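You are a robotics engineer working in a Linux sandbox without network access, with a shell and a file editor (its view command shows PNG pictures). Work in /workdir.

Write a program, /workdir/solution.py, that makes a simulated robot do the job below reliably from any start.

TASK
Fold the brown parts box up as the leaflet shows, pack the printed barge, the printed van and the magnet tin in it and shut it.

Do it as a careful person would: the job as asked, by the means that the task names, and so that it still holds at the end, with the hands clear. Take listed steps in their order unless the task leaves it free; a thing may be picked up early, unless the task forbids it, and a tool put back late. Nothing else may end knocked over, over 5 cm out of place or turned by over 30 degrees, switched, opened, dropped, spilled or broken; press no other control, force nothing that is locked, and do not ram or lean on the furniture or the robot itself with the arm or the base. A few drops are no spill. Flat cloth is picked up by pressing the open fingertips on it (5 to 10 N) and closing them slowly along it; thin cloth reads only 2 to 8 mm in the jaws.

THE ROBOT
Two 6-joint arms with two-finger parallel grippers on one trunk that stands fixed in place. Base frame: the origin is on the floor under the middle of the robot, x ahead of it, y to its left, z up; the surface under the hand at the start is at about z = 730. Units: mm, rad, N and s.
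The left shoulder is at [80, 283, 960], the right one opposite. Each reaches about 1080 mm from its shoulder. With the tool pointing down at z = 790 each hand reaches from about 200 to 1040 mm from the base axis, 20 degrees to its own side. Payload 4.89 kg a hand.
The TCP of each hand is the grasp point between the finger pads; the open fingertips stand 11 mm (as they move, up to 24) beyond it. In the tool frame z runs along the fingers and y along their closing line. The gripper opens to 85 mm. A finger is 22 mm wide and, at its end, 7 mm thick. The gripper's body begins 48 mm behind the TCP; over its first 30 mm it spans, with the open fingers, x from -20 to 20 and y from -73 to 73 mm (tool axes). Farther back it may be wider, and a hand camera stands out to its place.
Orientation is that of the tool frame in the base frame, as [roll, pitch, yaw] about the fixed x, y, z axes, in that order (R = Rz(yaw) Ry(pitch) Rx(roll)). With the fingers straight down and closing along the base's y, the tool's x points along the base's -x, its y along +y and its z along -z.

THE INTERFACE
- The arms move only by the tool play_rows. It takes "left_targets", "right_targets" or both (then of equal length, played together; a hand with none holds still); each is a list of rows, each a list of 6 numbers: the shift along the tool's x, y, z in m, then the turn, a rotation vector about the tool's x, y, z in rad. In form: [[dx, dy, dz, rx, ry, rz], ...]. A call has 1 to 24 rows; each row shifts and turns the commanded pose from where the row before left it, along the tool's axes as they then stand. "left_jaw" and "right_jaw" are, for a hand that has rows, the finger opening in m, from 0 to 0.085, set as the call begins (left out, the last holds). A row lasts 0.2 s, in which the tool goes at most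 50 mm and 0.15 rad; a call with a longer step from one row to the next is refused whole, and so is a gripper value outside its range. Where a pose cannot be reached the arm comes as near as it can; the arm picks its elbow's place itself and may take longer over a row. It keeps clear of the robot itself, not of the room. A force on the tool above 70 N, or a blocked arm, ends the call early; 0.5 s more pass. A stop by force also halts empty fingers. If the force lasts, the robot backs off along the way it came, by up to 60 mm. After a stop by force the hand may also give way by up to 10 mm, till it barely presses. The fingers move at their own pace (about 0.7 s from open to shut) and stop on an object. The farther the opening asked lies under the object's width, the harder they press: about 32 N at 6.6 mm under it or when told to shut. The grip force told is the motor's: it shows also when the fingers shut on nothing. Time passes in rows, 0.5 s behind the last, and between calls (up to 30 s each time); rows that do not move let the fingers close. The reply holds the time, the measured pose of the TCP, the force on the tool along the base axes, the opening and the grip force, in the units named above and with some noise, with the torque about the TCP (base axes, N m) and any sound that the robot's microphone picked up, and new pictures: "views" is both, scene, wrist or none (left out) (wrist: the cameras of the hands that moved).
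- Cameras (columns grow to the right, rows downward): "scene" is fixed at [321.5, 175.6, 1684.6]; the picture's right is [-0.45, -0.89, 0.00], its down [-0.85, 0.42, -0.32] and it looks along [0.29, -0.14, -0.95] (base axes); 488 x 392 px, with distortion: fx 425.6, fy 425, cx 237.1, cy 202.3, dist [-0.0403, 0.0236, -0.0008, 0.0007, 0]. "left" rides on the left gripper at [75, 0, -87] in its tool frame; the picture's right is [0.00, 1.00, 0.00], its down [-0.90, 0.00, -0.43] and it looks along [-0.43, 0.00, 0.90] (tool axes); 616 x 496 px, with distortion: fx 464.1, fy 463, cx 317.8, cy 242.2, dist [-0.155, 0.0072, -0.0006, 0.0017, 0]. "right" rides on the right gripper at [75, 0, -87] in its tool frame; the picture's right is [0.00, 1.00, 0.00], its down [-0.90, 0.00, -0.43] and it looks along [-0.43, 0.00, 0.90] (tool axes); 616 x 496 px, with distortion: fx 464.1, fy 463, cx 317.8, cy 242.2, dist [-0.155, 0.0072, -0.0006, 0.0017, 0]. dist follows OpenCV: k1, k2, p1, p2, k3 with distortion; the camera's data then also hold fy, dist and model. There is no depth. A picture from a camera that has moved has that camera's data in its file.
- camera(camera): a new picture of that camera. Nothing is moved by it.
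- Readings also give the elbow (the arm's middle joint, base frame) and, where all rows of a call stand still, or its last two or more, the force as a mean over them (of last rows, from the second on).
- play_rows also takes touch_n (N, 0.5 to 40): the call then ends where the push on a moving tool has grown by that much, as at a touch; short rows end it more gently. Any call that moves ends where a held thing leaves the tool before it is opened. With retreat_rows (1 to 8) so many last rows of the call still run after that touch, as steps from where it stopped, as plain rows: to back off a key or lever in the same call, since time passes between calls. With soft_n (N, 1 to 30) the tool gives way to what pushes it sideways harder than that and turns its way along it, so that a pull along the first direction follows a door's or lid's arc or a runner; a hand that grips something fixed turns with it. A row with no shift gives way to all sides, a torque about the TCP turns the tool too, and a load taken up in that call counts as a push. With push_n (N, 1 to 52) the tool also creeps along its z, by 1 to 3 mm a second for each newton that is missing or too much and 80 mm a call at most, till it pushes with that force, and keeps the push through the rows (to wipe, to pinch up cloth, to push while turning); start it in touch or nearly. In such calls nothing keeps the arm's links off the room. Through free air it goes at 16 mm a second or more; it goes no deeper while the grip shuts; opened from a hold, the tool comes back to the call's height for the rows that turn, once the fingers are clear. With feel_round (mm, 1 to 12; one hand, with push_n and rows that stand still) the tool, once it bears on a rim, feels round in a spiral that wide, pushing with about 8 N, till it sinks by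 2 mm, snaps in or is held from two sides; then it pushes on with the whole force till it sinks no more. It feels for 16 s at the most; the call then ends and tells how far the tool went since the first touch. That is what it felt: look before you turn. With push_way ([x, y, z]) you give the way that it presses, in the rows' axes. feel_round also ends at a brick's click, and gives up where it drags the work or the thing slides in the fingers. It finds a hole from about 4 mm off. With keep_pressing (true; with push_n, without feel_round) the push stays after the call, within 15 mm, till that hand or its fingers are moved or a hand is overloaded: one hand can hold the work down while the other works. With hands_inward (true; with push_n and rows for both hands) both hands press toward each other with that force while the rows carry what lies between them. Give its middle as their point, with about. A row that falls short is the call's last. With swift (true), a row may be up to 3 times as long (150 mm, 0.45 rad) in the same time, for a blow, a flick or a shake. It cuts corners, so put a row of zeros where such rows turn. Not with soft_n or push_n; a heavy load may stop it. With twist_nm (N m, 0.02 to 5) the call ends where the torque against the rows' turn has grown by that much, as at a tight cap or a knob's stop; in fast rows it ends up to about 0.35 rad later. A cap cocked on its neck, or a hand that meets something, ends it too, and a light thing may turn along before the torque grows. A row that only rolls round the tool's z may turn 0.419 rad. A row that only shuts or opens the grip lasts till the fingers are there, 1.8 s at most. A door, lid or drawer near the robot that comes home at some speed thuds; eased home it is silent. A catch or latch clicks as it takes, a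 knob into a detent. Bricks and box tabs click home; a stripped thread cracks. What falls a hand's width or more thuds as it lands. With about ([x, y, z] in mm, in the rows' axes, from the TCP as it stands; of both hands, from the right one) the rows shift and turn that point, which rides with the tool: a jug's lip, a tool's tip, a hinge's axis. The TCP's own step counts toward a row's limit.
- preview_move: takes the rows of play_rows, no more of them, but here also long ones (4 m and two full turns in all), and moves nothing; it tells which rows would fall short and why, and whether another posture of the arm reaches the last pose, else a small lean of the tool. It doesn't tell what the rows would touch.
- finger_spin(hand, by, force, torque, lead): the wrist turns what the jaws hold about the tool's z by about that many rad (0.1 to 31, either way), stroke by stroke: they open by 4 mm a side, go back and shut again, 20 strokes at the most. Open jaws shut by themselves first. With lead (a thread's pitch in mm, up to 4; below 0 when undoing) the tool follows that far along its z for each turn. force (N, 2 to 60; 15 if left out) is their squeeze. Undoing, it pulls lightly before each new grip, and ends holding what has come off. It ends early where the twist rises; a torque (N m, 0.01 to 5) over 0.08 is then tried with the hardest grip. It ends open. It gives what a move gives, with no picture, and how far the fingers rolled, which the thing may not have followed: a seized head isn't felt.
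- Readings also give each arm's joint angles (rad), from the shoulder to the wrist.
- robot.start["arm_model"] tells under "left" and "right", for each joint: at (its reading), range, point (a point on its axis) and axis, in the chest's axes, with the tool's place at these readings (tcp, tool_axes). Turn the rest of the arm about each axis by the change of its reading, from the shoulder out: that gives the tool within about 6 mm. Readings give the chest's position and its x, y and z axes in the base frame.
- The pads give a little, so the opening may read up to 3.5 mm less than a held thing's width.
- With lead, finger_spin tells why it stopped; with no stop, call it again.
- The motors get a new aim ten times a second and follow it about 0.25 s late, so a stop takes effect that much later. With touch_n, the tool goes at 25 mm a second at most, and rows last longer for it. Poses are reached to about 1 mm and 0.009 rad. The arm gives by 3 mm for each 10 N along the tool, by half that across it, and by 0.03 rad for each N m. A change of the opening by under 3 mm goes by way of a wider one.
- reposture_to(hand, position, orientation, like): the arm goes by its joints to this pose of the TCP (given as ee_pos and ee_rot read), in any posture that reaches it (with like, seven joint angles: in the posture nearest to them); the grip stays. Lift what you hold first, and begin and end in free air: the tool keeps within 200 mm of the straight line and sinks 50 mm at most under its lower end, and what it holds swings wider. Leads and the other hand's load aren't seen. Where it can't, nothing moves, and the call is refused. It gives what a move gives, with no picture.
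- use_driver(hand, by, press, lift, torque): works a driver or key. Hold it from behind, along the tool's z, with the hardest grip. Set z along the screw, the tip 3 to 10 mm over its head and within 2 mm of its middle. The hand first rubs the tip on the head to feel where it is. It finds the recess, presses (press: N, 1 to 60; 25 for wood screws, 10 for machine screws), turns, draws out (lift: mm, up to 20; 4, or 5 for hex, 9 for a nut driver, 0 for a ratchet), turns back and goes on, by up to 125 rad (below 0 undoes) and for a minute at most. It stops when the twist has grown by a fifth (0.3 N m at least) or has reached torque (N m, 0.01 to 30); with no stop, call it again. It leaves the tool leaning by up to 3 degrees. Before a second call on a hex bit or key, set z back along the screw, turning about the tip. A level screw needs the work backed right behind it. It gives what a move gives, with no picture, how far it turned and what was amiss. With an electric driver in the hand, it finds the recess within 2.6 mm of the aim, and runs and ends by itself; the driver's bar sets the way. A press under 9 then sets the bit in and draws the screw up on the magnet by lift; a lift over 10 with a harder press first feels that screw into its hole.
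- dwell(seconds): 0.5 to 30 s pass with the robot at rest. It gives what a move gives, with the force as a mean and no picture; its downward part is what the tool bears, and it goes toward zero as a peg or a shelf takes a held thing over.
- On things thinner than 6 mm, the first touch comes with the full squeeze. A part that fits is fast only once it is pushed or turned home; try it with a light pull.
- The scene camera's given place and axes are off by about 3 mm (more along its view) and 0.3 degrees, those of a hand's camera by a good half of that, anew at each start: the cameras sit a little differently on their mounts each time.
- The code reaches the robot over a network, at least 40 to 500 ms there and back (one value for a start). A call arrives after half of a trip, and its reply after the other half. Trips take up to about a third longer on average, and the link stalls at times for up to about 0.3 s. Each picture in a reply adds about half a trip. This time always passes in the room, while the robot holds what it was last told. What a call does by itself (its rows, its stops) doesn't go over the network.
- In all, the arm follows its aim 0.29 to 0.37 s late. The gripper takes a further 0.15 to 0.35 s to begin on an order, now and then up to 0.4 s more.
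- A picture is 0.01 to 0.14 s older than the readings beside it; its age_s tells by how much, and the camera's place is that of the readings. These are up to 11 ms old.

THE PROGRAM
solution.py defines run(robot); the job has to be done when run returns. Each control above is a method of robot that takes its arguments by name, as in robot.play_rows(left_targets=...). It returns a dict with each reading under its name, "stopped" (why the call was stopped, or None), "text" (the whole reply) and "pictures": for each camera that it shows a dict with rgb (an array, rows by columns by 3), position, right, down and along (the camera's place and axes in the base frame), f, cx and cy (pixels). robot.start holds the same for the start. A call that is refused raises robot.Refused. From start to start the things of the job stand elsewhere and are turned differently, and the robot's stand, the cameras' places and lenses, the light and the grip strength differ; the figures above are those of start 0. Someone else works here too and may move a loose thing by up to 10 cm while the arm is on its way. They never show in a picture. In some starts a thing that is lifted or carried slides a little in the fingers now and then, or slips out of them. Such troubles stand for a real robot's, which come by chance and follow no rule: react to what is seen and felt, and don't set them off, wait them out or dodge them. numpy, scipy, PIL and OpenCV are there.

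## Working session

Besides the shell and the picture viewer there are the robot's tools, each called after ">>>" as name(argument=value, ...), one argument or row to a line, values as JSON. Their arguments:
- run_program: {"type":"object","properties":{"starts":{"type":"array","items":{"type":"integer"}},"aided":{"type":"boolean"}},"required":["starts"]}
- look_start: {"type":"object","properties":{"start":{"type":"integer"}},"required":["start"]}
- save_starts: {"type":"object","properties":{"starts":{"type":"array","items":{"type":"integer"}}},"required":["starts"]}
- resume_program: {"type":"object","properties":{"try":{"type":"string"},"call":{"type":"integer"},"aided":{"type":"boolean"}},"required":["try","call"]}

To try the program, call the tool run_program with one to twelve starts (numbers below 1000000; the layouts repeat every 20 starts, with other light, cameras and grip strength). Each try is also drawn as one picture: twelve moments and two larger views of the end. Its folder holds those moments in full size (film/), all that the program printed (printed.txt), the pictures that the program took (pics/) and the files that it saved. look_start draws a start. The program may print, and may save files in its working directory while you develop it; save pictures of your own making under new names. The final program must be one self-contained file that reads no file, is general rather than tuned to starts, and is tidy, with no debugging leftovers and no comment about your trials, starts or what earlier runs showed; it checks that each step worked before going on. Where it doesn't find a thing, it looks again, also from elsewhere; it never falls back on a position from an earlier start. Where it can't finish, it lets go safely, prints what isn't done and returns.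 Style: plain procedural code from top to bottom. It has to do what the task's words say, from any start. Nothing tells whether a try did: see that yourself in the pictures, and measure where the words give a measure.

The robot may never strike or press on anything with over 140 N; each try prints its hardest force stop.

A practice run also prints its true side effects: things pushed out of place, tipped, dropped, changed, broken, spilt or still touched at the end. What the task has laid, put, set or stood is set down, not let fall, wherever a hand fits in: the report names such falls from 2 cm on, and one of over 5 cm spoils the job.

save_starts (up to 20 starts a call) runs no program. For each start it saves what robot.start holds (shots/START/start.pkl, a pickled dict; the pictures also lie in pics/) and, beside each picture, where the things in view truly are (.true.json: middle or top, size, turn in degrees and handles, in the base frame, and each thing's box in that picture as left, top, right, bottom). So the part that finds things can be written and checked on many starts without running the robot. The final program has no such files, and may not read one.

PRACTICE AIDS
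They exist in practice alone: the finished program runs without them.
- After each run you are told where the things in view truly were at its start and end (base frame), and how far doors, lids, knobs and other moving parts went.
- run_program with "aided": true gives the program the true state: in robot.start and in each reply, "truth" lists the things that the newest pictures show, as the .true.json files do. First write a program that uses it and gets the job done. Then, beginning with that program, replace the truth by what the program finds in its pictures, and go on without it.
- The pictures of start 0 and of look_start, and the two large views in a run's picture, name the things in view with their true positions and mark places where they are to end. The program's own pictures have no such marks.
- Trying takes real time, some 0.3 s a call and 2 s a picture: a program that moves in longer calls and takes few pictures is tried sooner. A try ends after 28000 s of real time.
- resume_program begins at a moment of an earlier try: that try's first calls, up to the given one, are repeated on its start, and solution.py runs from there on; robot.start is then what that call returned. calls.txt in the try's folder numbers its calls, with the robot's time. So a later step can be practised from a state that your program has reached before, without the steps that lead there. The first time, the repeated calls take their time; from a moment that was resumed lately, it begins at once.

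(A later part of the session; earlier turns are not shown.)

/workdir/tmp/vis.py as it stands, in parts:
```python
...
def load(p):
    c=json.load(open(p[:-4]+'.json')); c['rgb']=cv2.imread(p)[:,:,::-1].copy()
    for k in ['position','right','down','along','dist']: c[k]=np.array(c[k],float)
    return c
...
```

View /workdir/tmp/a.png

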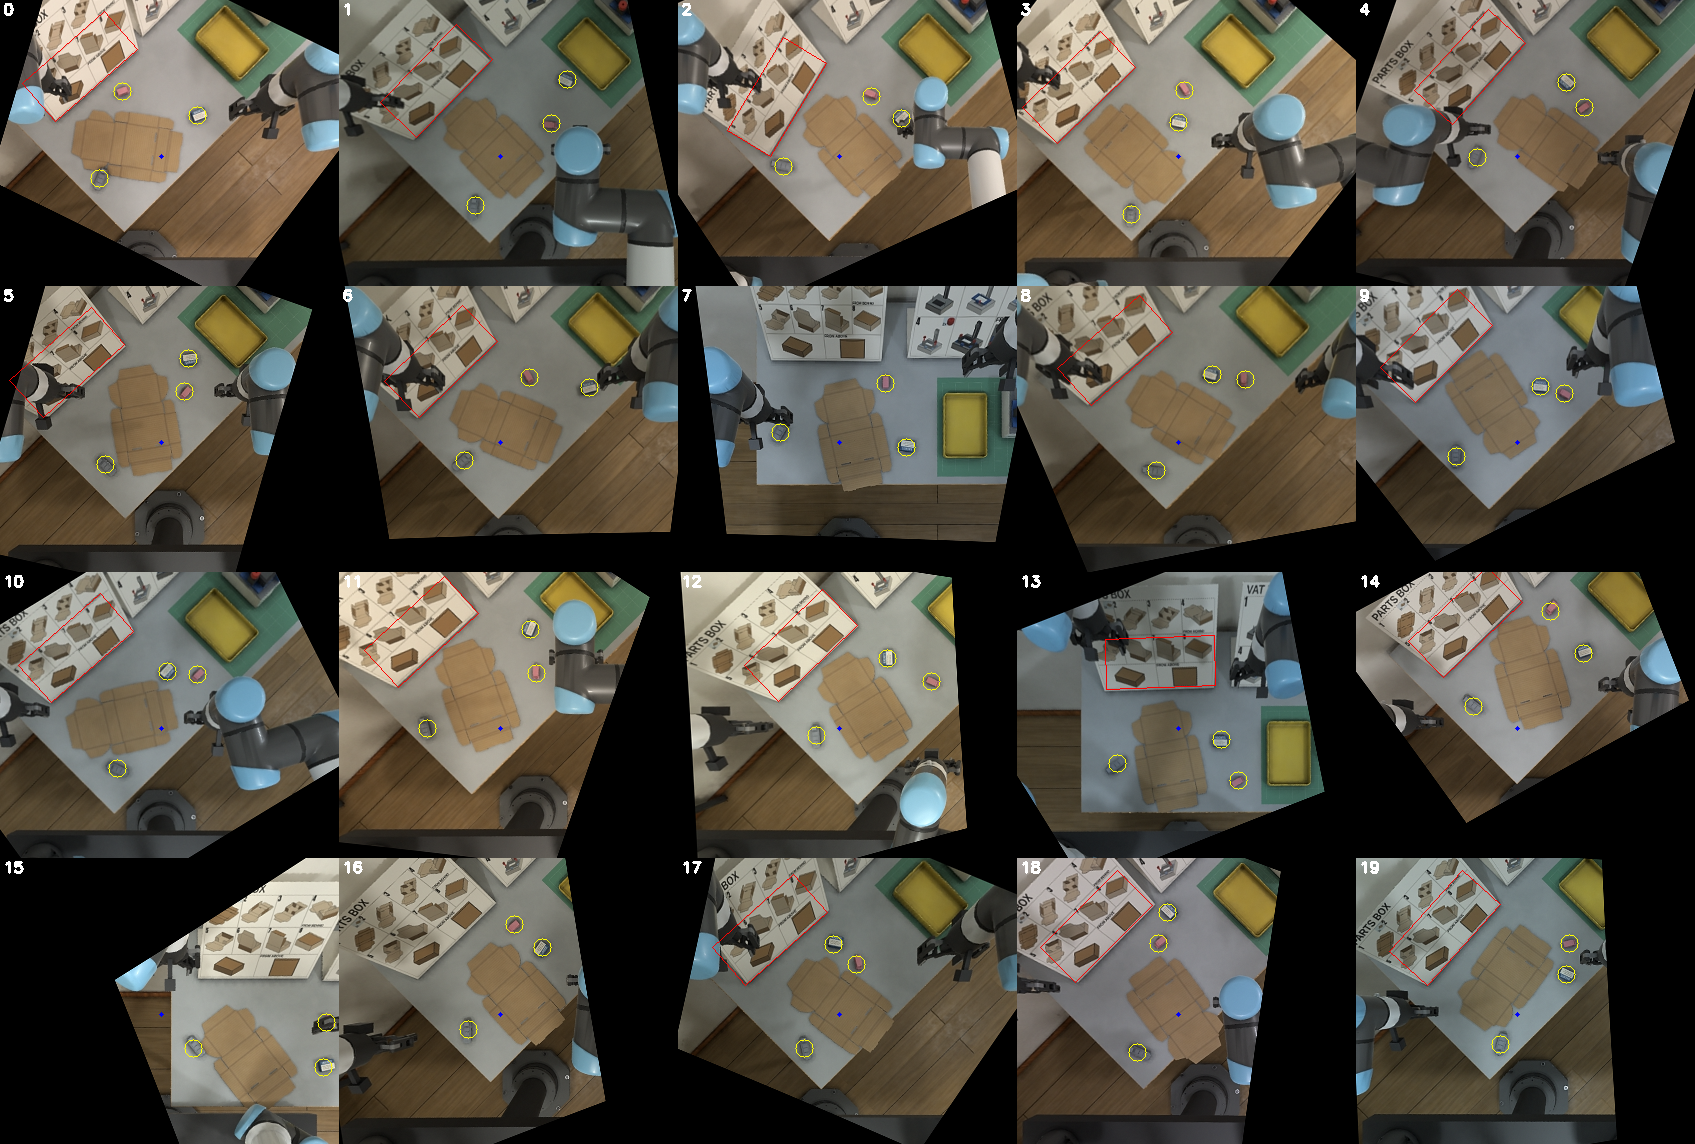

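```bash
cd /workdir; python3 - <<'E'
import pickle,numpy as np,json
np.set_printoptions(suppress=True,precision=3,linewidth=200)
s=pickle.load(open('shots/1/start.pkl','rb')); print([k for k in s])
for h in ('left','right'):
    m=s['arm_model'][h]
    for k,v in m.items():
        if k=='joints':
            for j in v: print('  ',j)
        else: print(k,v)
for k in range(20):
    s=pickle.load(open(f'shots/{k}/start.pkl','rb'))
    t=json.load(open(f'shots/{k}/pics/000_scene.true.json')); t=t['things'] if isinstance(t,dict) else t
    b=[x for x in t if x['name']=='brown parts box']
    print(k,np.round(s['left_joint angles'],1),np.round(s['right_joint angles'],1),np.round(s['left_ee_pos']),np.round(s['right_ee_pos']),s['chest position'][2],(b[0]['centre'],b[0]['yaw']) if b else None,np.round(s['pictures']['scene']['position']))
E
```

```text
['stopped', 'text', 'clock', 'left_ee_pos', 'left_ee_rot', 'left_force', 'left_wrist_torque', 'left_opening', 'left_grasp_force', 'left_joint angles', 'left_elbow', 'right_ee_pos', 'right_ee_rot', 'right_force', 'right_wrist_torque', 'right_opening', 'right_grasp_force', 'right_joint angles', 'right_elbow', 'chest position', 'chest axes', 'pictures', 'arm_model']
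at [0.05812, 0.46094, 0.0, 1.42017, 1.88112, 1.57062, 0.05812]
range [[-2.96706, 2.96706], [-1.65806, 1.95477], [0.0, 0.0], [0.03491, 2.86234], [-1.15192, 4.76475], [-2.96706, 2.96706], [-3.05433, 3.05433]]
point [[60.0, 420.0, 0.0], [52.0, 282.2, 0.0], [52.0, 282.2, 0.0], [248.3, 402.0, 380.7], [620.9, 380.3, 261.0], [613.5, 253.5, 261.0], [713.4, 247.7, 161.0]]
axis [[0.0, 0.0, -1.0], [0.0581, 0.9983, 0.0], [0.0, 0.0, 0.0], [0.0581, 0.9983, 0.0], [-0.0581, -0.9983, 0.0], [0.9983, -0.0581, 0.0001], [-0.0001, 0.0001, 1.0]]
slides [False, False, False, False, False, False, False]
tcp [713.4, 247.7, 18.9]
tool_axes [[-1.0, 0.0, -0.0001], [0.0, 1.0, -0.0001], [0.0001, -0.0001, -1.0]]
at [-0.06475, 0.07592, 0.0, 1.73573, 1.81165, 1.5708, -0.06475]
range [[-2.96706, 2.96706], [-1.65806, 1.95477], [0.0, 0.0], [0.03491, 2.86234], [-1.15192, 4.76475], [-2.96706, 2.96706], [-3.05433, 3.05433]]
point [[60.0, -420.0, 0.0], [68.9, -282.3, 0.0], [68.9, -282.3, 0.0], [92.6, -415.1, 423.8], [472.5, -439.7, 330.3], [480.7, -313.0, 330.3], [580.5, -319.4, 230.3]]
axis [[0.0, 0.0, 1.0], [0.0647, 0.9979, 0.0], [0.0, 0.0, 0.0], [0.0647, 0.9979, 0.0], [-0.0647, -0.9979, 0.0], [-0.9979, 0.0647, -0.0001], [0.0001, 0.0001, -1.0]]
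slides [False, False, False, False, False, False, False]
tcp [580.5, -319.4, 88.3]
tool_axes [[-1.0, 0.0, -0.0001], [0.0, 1.0, 0.0001], [0.0001, 0.0001, -1.0]]
0 [-0.1  0.3  0.   1.7  2.   1.6 -0.1] [0.2 0.3 0.  1.7 2.  1.6 0.2] [665. 373. 964.] [ 604. -200.  982.] 960.1 ([587.0, 86.0, 731.0], -8.0) [ 322.  176. 1685.]
1 [0.1 0.5 0.  1.4 1.9 1.6 0.1] [-0.1  0.1  0.   1.7  1.8  1.6 -0.1] [714. 248. 979.] [ 580. -320. 1048.] 959.9 ([558.0, -9.0, 731.0], -46.0) [ 580. -332. 1742.]
2 [0.1 0.3 0.  1.5 1.7 1.6 0.1] [-0.   0.1  0.   1.9  2.   1.6 -0. ] [ 647.  229. 1061.] [ 547. -294.  976.] 960.0 ([553.0, -80.0, 731.0], -48.0) [ 192. -198. 2042.]
3 [-0.2  0.4  0.   1.4  1.8  1.6 -0.2] [0.3 0.1 0.  1.7 1.9 1.6 0.3] [ 703.  390. 1032.] [ 542. -144. 1029.] 960.0 ([586.0, 196.0, 731.0], 136.0) [ 419.   47. 1763.]
4 [0.3 0.5 0.  1.5 1.9 1.6 0.3] [-0.1  0.   0.   1.8  1.8  1.6 -0.1] [641.  84. 964.] [ 571. -350. 1048.] 960.1 ([579.0, -155.0, 731.0], -36.0) [ 610. -218. 1723.]
5 [0.1 0.4 0.  1.4 1.8 1.6 0.1] [0.1 0.4 0.  1.4 1.9 1.6 0.1] [ 690.  251. 1036.] [ 698. -234.  992.] 959.9 ([593.0, 63.0, 731.0], -80.0) [ 578.  -64. 1741.]
6 [0.2 0.3 0.  1.5 1.8 1.6 0.2] [-0.1  0.2  0.   1.6  1.8  1.6 -0.1] [ 631.  172. 1052.] [ 632. -350. 1060.] 959.9 ([600.0, -71.0, 731.0], -22.0) [ 346.  -95. 1739.]
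7 [0.2 0.1 0.  1.8 1.9 1.6 0.2] [-0.2  0.2  0.   1.6  1.7  1.6 -0.2] [ 533.  173. 1006.] [ 644. -395. 1066.] 959.9 ([528.0, -58.0, 731.0], -78.0) [ 302.  -73. 1729.]
8 [0.1 0.4 0.  1.5 1.9 1.6 0.1] [-0.3  0.3  0.   1.7  2.   1.6 -0.3] [674. 214. 974.] [ 650. -457.  976.] 959.9 ([626.0, -57.0, 731.0], -31.0) [ 332. -199. 1690.]
9 [-0.   0.3  0.   1.6  1.8  1.6 -0. ] [0.1 0.3 0.  1.4 1.7 1.6 0.1] [ 647.  292. 1033.] [ 667. -226. 1056.] 960.0 ([735.0, 117.0, 731.0], 123.0) [ 387.  -98. 1652.]
10 [-0.2  0.   0.   1.9  1.9  1.6 -0.2] [0.3 0.2 0.  1.7 1.9 1.6 0.3] [ 564.  367. 1009.] [ 545. -132. 1016.] 960.1 ([593.0, 105.0, 731.0], 13.0) [ 448.   -1. 1733.]
11 [-0.2  0.2  0.   1.6  1.8  1.6 -0.2] [-0.   0.5  0.   1.4  1.9  1.6 -0. ] [ 650.  374. 1049.] [ 735. -297.  966.] 960.1 ([629.0, 71.0, 731.0], -70.0) [ 551. -305. 1676.]
12 [0.3 0.3 0.  1.6 1.9 1.6 0.3] [-0.2 -0.1  0.   2.2  2.   1.6 -0.2] [583. 121. 989.] [ 480. -380.  966.] 960.0 ([596.0, -115.0, 731.0], -58.0) [ 635. -430. 1648.]
13 [0.2 0.4 0.  1.4 1.8 1.6 0.2] [0.1 0.2 0.  1.8 2.  1.6 0.1] [ 669.  176. 1004.] [ 589. -241.  979.] 959.9 ([403.0, 25.0, 731.0], -79.0) [ 162.  -74. 1718.]
14 [0.1 0.1 0.  1.9 2.  1.6 0.1] [-0.1  0.2  0.   1.6  1.8  1.6 -0.1] [556. 234. 972.] [ 648. -331. 1023.] 959.8 ([711.0, -56.0, 731.0], -74.0) [ 532. -156. 1724.]
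15 [0.5 0.4 0.  1.3 1.7 1.6 0.5] [-0.5 -0.4  0.   2.2  1.8  1.6 -0.5] [ 560.  -28. 1037.] [ 411. -472. 1009.] 959.9 ([337.0, -354.0, 731.0], -52.0) [ 243.  -34. 1694.]
16 [0.2 0.1 0.  1.7 1.8 1.6 0.2] [-0.1  0.3  0.   1.5  1.9  1.6 -0.1] [ 536.  163. 1041.] [ 682. -354. 1009.] 959.9 ([603.0, -90.0, 731.0], -48.0) [ 672. -320. 1664.]
17 [-0.1  0.2  0.   1.6  1.8  1.6 -0.1] [0.1 0.2 0.  1.6 1.9 1.6 0.1] [ 628.  323. 1046.] [ 617. -213. 1021.] 960.1 ([555.0, -34.0, 731.0], -37.0) [ 308.  144. 1674.]
18 [-0.1  0.2  0.   1.7  1.9  1.6 -0.1] [0.1 0.2 0.  1.8 2.  1.6 0.1] [ 618.  332. 1004.] [ 578. -228.  990.] 959.9 ([600.0, 47.0, 731.0], 127.0) [ 546. -230. 1722.]
19 [0.1 0.1 0.  1.8 2.  1.6 0.1] [0.  0.4 0.  1.4 1.8 1.6 0. ] [566. 246. 992.] [ 700. -285. 1038.] 959.8 ([726.0, 23.0, 731.0], 53.0) [ 583. -148. 1734.]
```

```bash
cd /workdir; ls dev tmp runs; cat dev/lib0.py
```

```text
dev:
e1.py
e10.py
e2.py
e3.py
e4.py
e5.py
e6.py
e7.py
e8.py
e9.py
lib0.py

runs:
002_start1
003_start0
004_start1
005_start1
006_start1
007_start1
008_start1
009_start1
010_start1
011_start1
012_start1
013_start1
014_start1
015_start1
016_start1
017_start1
018_start1
019_start1
020_start1
021_start1
022_start1
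023_start1
024_start1

tmp:
L.sh
a.png
b.png
lay.py
m0.png
m1.png
mo.py
mont.py
vis.py
import numpy as np, cv2
from scipy.spatial.transform import Rotation as Rot
np.set_printoptions(suppress=True,precision=1,linewidth=200)
S={'cmd':{}}
LOG=open('log.txt','w')
def log(*a):
    print(*a,file=LOG); LOG.flush()
def unit(v):
    v=np.array(v,float); return v/np.linalg.norm(v)
def rv(v): return Rot.from_rotvec(v).as_matrix()
def meas(h):
    r=S['r']; return np.array(r[h+'_ee_pos']), Rot.from_euler('xyz',r[h+'_ee_rot']).as_matrix()
def init(robot):
    S['robot']=robot; S['r']=robot.start
    for h in ('left','right'): S['cmd'][h]=meas(h)
    S['truth']={}; upd(robot.start)
def upd(r):
    t=r.get('truth')
    if t:
        if isinstance(t,dict): t=t.get('things',t)
        for th in t: S['truth'][th['name'].replace('brown parts box ','')]=th
        S['seen']=[th['name'].replace('brown parts box ','') for th in t]
def angles():
    return ' '.join(f"{''.join(w[0] for w in n.split())}={S['truth'][n]['now']:.0f}" for n in sorted(S['seen']) if 'now' in S['truth'][n])
def boxpose():
    b=S['truth']['brown parts box']; return b['centre'],b['yaw'],b['tilt']
def setbox():
    b=S['truth']['brown parts box']; a=np.array(S['truth']['brown parts box']['centre'])
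    S['o']=np.array([a[0],a[1],730.]); S['B']=rv([0,0,np.radians(b['yaw'])])
def W(p): return S['o']+S['B']@np.array(p,float)
def D(d): return S['B']@np.array(d,float)
def toB(p): return S['B'].T@(np.array(p)-S['o'])
def tipz(w): return 11+np.sqrt(57.15**2-(w/2-4.9)**2)-43.05
def frame(z,x):
    z=unit(z); x=np.array(x,float); x=unit(x-z*(z@x)); return np.c_[x,np.cross(z,x),z]
def path(h,poses,step=40,rstep=0.13,jaw=None,views='none',tag='',**kw):
    p0,R0=S['cmd'][h]; rows=[]; ends=[]
    for p,R in poses:
        w=Rot.from_matrix(R0.T@R).as_rotvec()
        n=int(max(np.linalg.norm(p-p0)/step,np.linalg.norm(w)/rstep)-1e-6)+1
        n=max(n,1); Rc=R0
        for i in range(n):
            rows.append([float(v) for v in np.r_[Rc.T@(p-p0)/n/1000,w/n]]); Rc=Rc@rv(w/n); ends.append((p0+(p-p0)*(i+1)/n,Rc))
        p0,R0=p,R
    for i in range(0,len(rows),24):
        a={h+'_targets':rows[i:i+24]}
        if jaw is not None: a[h+'_jaw']=jaw/1000
        r=S['r']=S['robot'].play_rows(views=views if i+24>=len(rows) else 'none',**a,**kw); upd(r)
        S['cmd'][h]=ends[min(i+24,len(rows))-1]
        pm,Rm=meas(h)
        extra=[l for l in r["text"].split("\n") if not l.startswith(("stop",'left_','right_','clock','chest','left joints','right joints','pictures'))]
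        log(tag,h,'t',r['clock'],'tcpB',toB(pm) if 'o' in S else pm,'err',pm-S['cmd'][h][0],'rerr %.3f'%Rot.from_matrix(Rm.T@S['cmd'][h][1]).magnitude(),'F',S['B'].T@np.array(r[h+'_force']) if 'o' in S else '','oF',S['B'].T@np.array(r[('left' if h=='right' else 'right')+'_force']) if 'o' in S else '','op',r[h+'_opening'],'stop',r['stopped'],*extra)
        if r['stopped'] and 'touch_n' not in kw and 'left the tool' not in r['stopped']: snap(h); raise RuntimeError(r['stopped'])
        if r['stopped'] or 'push_n' in kw:
            S['cmd'][h]=pm,(S['cmd'][h][1] if Rot.from_matrix(Rm.T@S['cmd'][h][1]).magnitude()<0.02 else Rm); 
            if r['stopped']: break
    return r
def goto(h,p,R=None,**kw):
    return path(h,[(np.array(p,float),S['cmd'][h][1] if R is None else R)],**kw)
def rel(h,d,**kw):
    return goto(h,S['cmd'][h][0]+np.array(d,float),**kw)
def snap(c='scene',tag=''):
    r=S['robot'].camera(camera=c); upd(r); log('   snap',tag,c,angles(),toB(boxpose()[0])[:2],boxpose()[1:]); return r
CT=np.c_[[0,1,0],[-.902,0,-.4316],[-.4316,0,.902]]
def lookpose(cam,target,down):
    a=unit(np.array(target,float)-cam); d=np.array(down,float); d=unit(d-a*(a@d))
    R=Rot.from_matrix(np.c_[np.cross(d,a),d,a]@CT.T).as_matrix()
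    return np.array(cam)-R@np.array([75,0,-87]),R
Z=np.array([0,0,1.])

def still(h,tag='still',**kw):
    return path(h,[S['cmd'][h]]*3,tag=tag,**kw)
def exact(h,p,R=None,**kw):
    goto(h,p,R,**kw); rel(h,np.array(p)-meas(h)[0],tag='fix')
def hold(h,p,out,t=20,f=25,cam=None,z=0):
    t=np.radians(t); out=D(out)
    Rh=frame(-out*np.sin(t)-Z*np.cos(t),out if cam is None else D(cam))
    goto(h,W([p[0],p[1],80+z])-Rh[:,2]*25,Rh,jaw=0)
    goto(h,W([p[0],p[1],13+z])-Rh[:,2]*25,Rh)
    rel(h,[0,0,-20],touch_n=3,step=2)
    still(h,push_n=f,push_way=[float(v) for v in Rh.T@-Z],keep_pressing=True,tag='press')
def unhold(h):
    S['cmd'][h]=(meas(h)[0],S['cmd'][h][1]); rel(h,[0,0,22]); sync(h); rel(h,-S['cmd'][h][1][:,2]*40+[0,0,60])
def sync(h): S['cmd'][h]=(meas(h)[0],S['cmd'][h][1])
def park(h):
    p=S['cmd'][h][0]; goto(h,[p[0],p[1],max(p[2],880)]); goto(h,[480,300 if h=='left' else -300,930],frame(-Z,[-1,0,0]))
def leanR(out,lam):
    lam=np.radians(lam); return frame(-D(out)*np.sin(lam)-Z*np.cos(lam),D(out))
def ctcp(H,out,R,u,z):
    return W(np.array(H)+np.array(out)*u+Z*z)-R@[-10,0,23]
def lift(h,H,out,L,top=60,F=12):
    R=leanR(out,0); H=np.array([H[0],H[1],1.5])
    goto(h,ctcp(H,out,R,L+6,70),R,jaw=0); goto(h,ctcp(H,out,R,L+6,9))
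    rel(h,[0,0,-15],touch_n=2,step=1); z0=S['cmd'][h][0][2]
    rel(h,[0,0,-1.0])
    p=ctcp(H,out,R,L-2,0); p[2]=z0-1
    for k in range(4):
        r=path(h,[(p,R)]*4,step=2,tag='edge'); f=np.array(r[h+'_force'])@D(out)
        if f>F-2: break
        p=p-D(out)*min(3,(F-f)/2.5)
    ps=[]; e=L+1-f/2.5
    for a in np.radians(np.r_[2,4,7,10:top+1:5]):
        n=-.5-a
        ps.append((p+D(out)*(e*np.cos(a)-n*np.sin(a)-e)+Z*(e*np.sin(a)+n*np.cos(a)+1.),R))
    path(h,ps+ps[-1:]*2,tag='lifted')
    rel(h,D(out)*(L*.5+14),step=10); snap(h,'rest')
def sweep_pts(H,out,L,lam,a0,a1,d=11):
    ps=[]; H=np.array([H[0],H[1],1.5])
    for a in np.radians(np.linspace(a0,a1,int(abs(a1-a0)/7)+2)):
        ld=np.interp(np.degrees(a),[25,60],[min(10,lam),lam]); ld=max(0,min(ld,174-np.degrees(a))); l=np.radians(ld); R=leanR(out,ld)
        e=np.array([np.cos(a),np.sin(a)]); n=np.array([-e[1],e[0]])
        if a<np.pi/2-l: c=L*e-1.5*n+d*np.array([-np.sin(l),-np.cos(l)])+1*np.array([np.cos(l),-np.sin(l)])
        else: c=(L-d)*e-2.5*n
        zmin=20*np.sin(l)+1+4-1.5
        if c[1]<zmin and a<1: c=c+(zmin-c[1])*np.array([np.tan(l),1])
        ps.append((ctcp(H,out,R,*c),R))
    return ps
def sweep(h,H,out,L,top,lam=20,dwell=0,first=True,d=11):
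    ps=sweep_pts(H,out,L,lam,15,top,d); R=ps[0][1]
    if first: goto(h,ps[0][0]+D(out)*8+Z*20,R); goto(h,ps[0][0]+D(out)*8,R,step=6)
    path(h,ps+ps[-1:]*3,step=6,tag='swept')
    if dwell: S['robot'].dwell(seconds=dwell)
    path(h,ps[::-1][:-5],step=10); snap(h,'rest')
def earsweep(h,sx,sy,top,R,side=85,r=38,z=22,dwell=0):
    ps=[]
    hinge=np.array([sx*(81.5+(z+10)/np.tan(np.radians(side))),sy*58.5,z])
    V=np.array([[a*11,b*6.5,0] for a in (1,-1) for b in (1,-1)]+[[a*7,b*12,0] for a in (1,-1) for b in (1,-1)])@(S['B'].T@R).T
    for a in np.radians(np.linspace(-35,top,22)):
        e=np.array([-sx*np.sin(a),sy*np.cos(a),0]); n=np.array([-sx*np.cos(a),-sy*np.sin(a),0])
        ps.append((W(hinge+r*e-n*(1.5+(V@n).max()))-R[:,2]*24,R))
    goto(h,ps[0][0]+Z*50,R,jaw=0)
    path(h,ps+ps[-1:]*3,step=15)
    if dwell: S['robot'].dwell(seconds=dwell)
    path(h,ps[::-1][:10],step=15); rel(h,Z*50); snap(h,'rest')

def chain(al,be):
    # front wall al, total top fold be: hinge of inner wall and its direction, in (outward u, z) from the front crease
    al,be=np.radians([al,be]); E=lambda a:np.array([np.cos(a),np.sin(a)])
    return 45*E(al)+6.7*E(al+be/2),E(al+be),E(al+be+np.pi/2)

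def E(a): a=np.radians(a); return np.array([np.cos(a),np.sin(a)])
def jawR(lam,sgn=1):
    # fingers close along box y, tool leans to the front by lam
    l=np.radians(lam); return frame(D([0,np.sin(l),-np.cos(l)]),D([sgn,0,0]))
def rollpose(al,be,lam,w,s,sgn=1):
    T=45*E(al)+6.7*E(al+be/2); e=E(al+be); n=E(al+be+90)
    up=E(90-lam); inw=E(180-lam)
    poly=np.array([(0,0),(6.5,0),(12,6),(13,17),(14,25)])   # (back, up) from the pad's tip corner
    P=poly[:,:1]*inw+poly[:,1:]*up
    if al+be<100-lam:
        c=T+43*e-1.5*n-P[3]
    else:
        k=np.argmax(P[:3]@n); sk=s+(P[k]-P[1])@e
        c=T+sk*e-1.5*n-P[k]
    c=c-inw*w/2+up*tipz(w)
    return W([0,-61.5-c[0],1.5+c[1]]),jawR(lam,sgn)
def uz(u,z,lam,w,sgn=1):
    # outer pad's tip corner at (u,z)
    c=np.array([u,z])+E(180-lam)*w/2+E(90-lam)*tipz(w)
    return W([0,-61.5-c[0],1.5+c[1]]),jawR(lam,sgn)
def cor(u,z,lam,side):
    # closed fingers, narrow side: inner (-1) or outer (+1) tip corner at (u,z) from the front crease
    R=leanR([0,-1,0],lam)
    return W([0,-61.5-u,1.5+z])-R@[10*side,0,23],R
def arcpt(al,wt,iw,s):
    T=45*E(al)+6.7*E(al+wt); return T+s*E(al+wt+iw)-2.5*E(al+wt+iw+90)

def lidpose(al,be,d=15):
    ph=al+be; lam=max(0,min(np.interp(ph,[25,60],[10,20]),172-ph)); l=np.radians(lam)
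    T=45*E(al); e=E(ph); n=E(ph+90); R=leanR([0,1,0],lam)
    if ph<90-lam: c=T+114.6*e-1.5*n+d*np.array([-np.sin(l),-np.cos(l)])+np.array([np.cos(l),-np.sin(l)])
    else: c=T+(114.6-d)*e-2.5*n
    return ctcp([0,61.5,1.5],[0,1,0],R,*c),R
def bk(c,lam):
    R=leanR([0,1,0],lam); return ctcp([0,61.5,1.5],[0,1,0],R,*c),R
def lidpt(al,be,s): return 45*E(al)+s*E(al+be)-2.5*E(al+be+90)
def fr(y,z,lam):
    R=leanR([0,-1,0],lam); return W([0,y,z])-R@[-10,0,23],R
```

```bash
cd /workdir; for f in dev/e4.py dev/e6.py dev/e7.py dev/e10.py; do echo "#### $f"; cat $f; done
```

```text
#### dev/e4.py
def run(robot):
    init(robot); setbox()
    hold('left',[-20,0],[-1,0,0],t=30)
    lift('right',[81.5,0],[1,0,0],45)
    sweep('right',[81.5,0],[1,0,0],45,152,dwell=5); rel('right',Z*70)
    R=leanR([1,0,0],10)
    earsweep('right',1,-1,162,R,side=78,z=16); earsweep('right',1,1,162,R,side=78,z=16)
    unhold('left'); park('left'); snap(); setbox()
    hold('right',[15,0],[1,0,0],t=30)
    lift('left',[-81.5,0],[-1,0,0],45)
    sweep('left',[-81.5,0],[-1,0,0],45,152,dwell=5); rel('left',Z*70)
    R=leanR([-1,0,0],10)
    earsweep('left',-1,-1,162,R,side=78,z=16); earsweep('left',-1,1,162,R,side=78,z=16)
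    rel('left',D([-60,0,30])); unhold('right'); park('right'); snap(); setbox()
    hold('left',[0,30],[0,1,0],t=30)
    goto('right',W([0,-170,150]),leanR([0,-1,0],0)); snap('right'); setbox()
    lift('right',[0,-110],[0,-1,0],46,top=70,F=9); snap('right','rest'); snap()
#### dev/e6.py
def run(robot):
    init(robot); setbox(); h='right'; sg=1
    p,R=cor(98,11,10,-1); goto(h,p+Z*20,R); goto(h,p,R,step=6)
    ps=[cor(u,z,10,-1) for u,z in [(90,11),(84,20),(75,33),(58,51),(38,64),(16,71),(-10,70),(-33,63)]]
    path(h,ps+ps[-1:]*2,step=8,tag='over'); snap(h)
    path(h,[cor(-42,57,10,1)]*3,step=8,tag='slid'); snap(h)
    for st in [[(92,70,18),(86,82,20)],[(82,90,25),(84,90,40)],[(86,90,55),(88,90,70)]]:
        ps=[cor(*arcpt(*c,34),5,1) for c in st]
        path(h,ps+ps[-1:]*2,step=5,tag=str(st[-1])); snap(h)
    robot.dwell(seconds=3)
    ps=[cor(*arcpt(*c,34),5,1) for c in [(86,90,55),(84,80,40),(80,60,35),(60,45,25),(40,35,15)]]
    path(h,ps,step=10); rel(h,Z*30); snap(h,'rest')
    p,R=uz(40,22,45,75,sg); goto(h,p+D([0,-30,70]),R,jaw=75); goto(h,p+D([0,-5,0]),R,step=10)
    path(h,[uz(u,z,45,75,sg) for u,z in [(24,22),(12,28),(1,30),(1,30),(1,30)]],step=6,tag='wall'); snap(h)
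    for u,z,l,j in [(1,30,38,54),(1,29,20,45),(1,25,5,37),(1,21,0,28),(1,18,0,20),(1,16,0,13),(1.5,16,0,0)]:
        path(h,[uz(u,z,l,max(j,10),sg)]*4,step=5,jaw=j,tag=str((u,z,l,j))); snap(h)
    still(h,jaw=30); snap(h)
    rel(h,Z*60)
    snap(h); snap()
#### dev/e7.py
def run(robot):
    init(robot); setbox(); h='right'; sg=1
    for u,z,l,j in [(1,16,0,24),(1,8,0,24),(1.5,7,0,0),(1.5,7,0,0),(1.5,7,6,0),(1.5,7,12,0),(1.5,7,0,0),(1.5,6,-4,0)]:
        path(h,[uz(u,z,l,max(j,14),sg)]*4,step=5,jaw=j,tag=str((u,z,l,j))); snap(h)
    still(h,jaw=30); snap(h)
    rel(h,Z*60)
    snap(h); snap()
#### dev/e10.py
def run(robot):
    init(robot); setbox()
    unhold('left'); park('left')
    h='right'
    goto(h,*uz(10,20,0,30),jaw=30); still(h,jaw=0); rel(h,D([0,-95,1]),step=15); still(h,jaw=30); rel(h,Z*60); snap(); setbox()
    hold('left',[-12,165],[-1,0,0],t=30)
    lift(h,[77,176],[1,0,0],37.5)
    sweep(h,[77,176],[1,0,0],37.5,170,dwell=2,d=9); rel(h,Z*70)
    unhold('left'); park('left'); snap(); setbox()
    hold(h,[12,155],unit([1,-1,0]),t=30)
    h='left'
    lift(h,[-77,176],[-1,0,0],37.5)
    sweep(h,[-77,176],[-1,0,0],37.5,170,dwell=2,d=9); rel(h,Z*70); snap(); setbox()
    lift(h,[0,219.6],[0,1,0],37.4,top=65)
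    unhold('right'); snap(); setbox()
    hold('right',[0,-62],[0,-1,0],t=45,z=46); snap('right')
    H=[0,219.6]; out=[0,1,0]
    ps=sweep_pts(H,out,37.4,0,18,84,11); R=ps[0][1]
    goto(h,ps[0][0]+D(out)*8,R,step=6); path(h,ps+ps[-1:]*2,step=5,tag='flap'); snap(h)
    goto(h,*bk([158.1+4,8],0),step=4); rel(h,[0,0,-12],touch_n=3,step=1); z0=S['cmd'][h][0][2]; snap(h)
    p=bk([158.1+1.5-1,0],0)[0]; p[2]=z0+.5
    for k in range(4):
        r=path(h,[(p,R)]*4,step=2,tag='edge'); f=np.array(r[h+'_force'])@D(out)
        if f>6: break
        p=p-D(out)*1.5
    e=114.6+1-f/2.5; ps=[]
    for a in np.radians(np.r_[2,4,7,10:61:5]):
        n=-.5-a; ps.append((p+D(out)*(e*np.cos(a)-n*np.sin(a)-e)+Z*(e*np.sin(a)+n*np.cos(a)+1.),R))
    path(h,ps+ps[-1:]*2,tag='lifted'); snap('right')
    ps=[bk(lidpt(0,62,112),0),bk(lidpt(0,64,106),15),bk(lidpt(0,68,95),30),bk(lidpt(0,72,50),30),bk(lidpt(0,75,18),30)]
    path(h,ps+ps[-1:]*2,step=10,tag='down'); snap('right')
    ps=[bk(lidpt(*c),30) for c in [(8,70,18),(16,66,17),(24,64,16),(32,62,14),(42,62,11),(52,60,7),(62,60,3)]]
    ps+=[bk(r*E(a)-2.5*E(a+90),30) for a,r in [(70,43),(80,39),(92,37)]]
    path(h,ps+ps[-1:]*2,step=6,tag='wall'); snap(h); robot.dwell(seconds=4)
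    path(h,[bk([15,32],30),bk([50,32],30)],step=10); snap(h,'rest')
    ps=[bk(lidpt(*c),30) for c in [(45,35,25),(55,42,25),(65,48,25),(75,52,25),(86,54,27),(89,56,40),(89,57,62)]]
    path(h,ps+ps[-1:]*2,step=5,tag='half'); snap(h); snap('right')
    g='right'
    sync(g); rel(g,Z*12); sync(g); rel(g,-S['cmd'][g][1][:,2]*25,step=10); snap(g,'free')
    path(g,[fr(-85,84,6)]*2,step=10); snap(g)
    path(g,[fr(*c,6) for c in [(-72,82),(-66,75),(-58,64),(-49,53),(-49,53),(-49,53)]],step=4,tag='tuck'); snap(g)
    def top(ps_,s): 
        R=leanR([0,1,0],30); c=lidpt(89,91-ps_,s); return W([0,61.5+c[0],1.5+c[1]])-R@[10,0,23],R
    ps=[top(a,42) for a in (28,22,16,10)]
    path(h,ps+ps[-1:]*2,step=4,tag='lower'); snap(h); snap(g)
    path(g,[fr(-80,60,6),fr(-100,90,30)],step=10); snap(g)
    ps=[top(4,44),top(-3,50),top(-4,50)]
    path(h,ps+ps[-1:]*2,step=4,tag='home'); snap(h); robot.dwell(seconds=3)
    rel(h,Z*15,step=4); snap(h);  rel(h,Z*60,step=10); snap(h)
    park('right'); park('left'); robot.dwell(seconds=20); snap()
```

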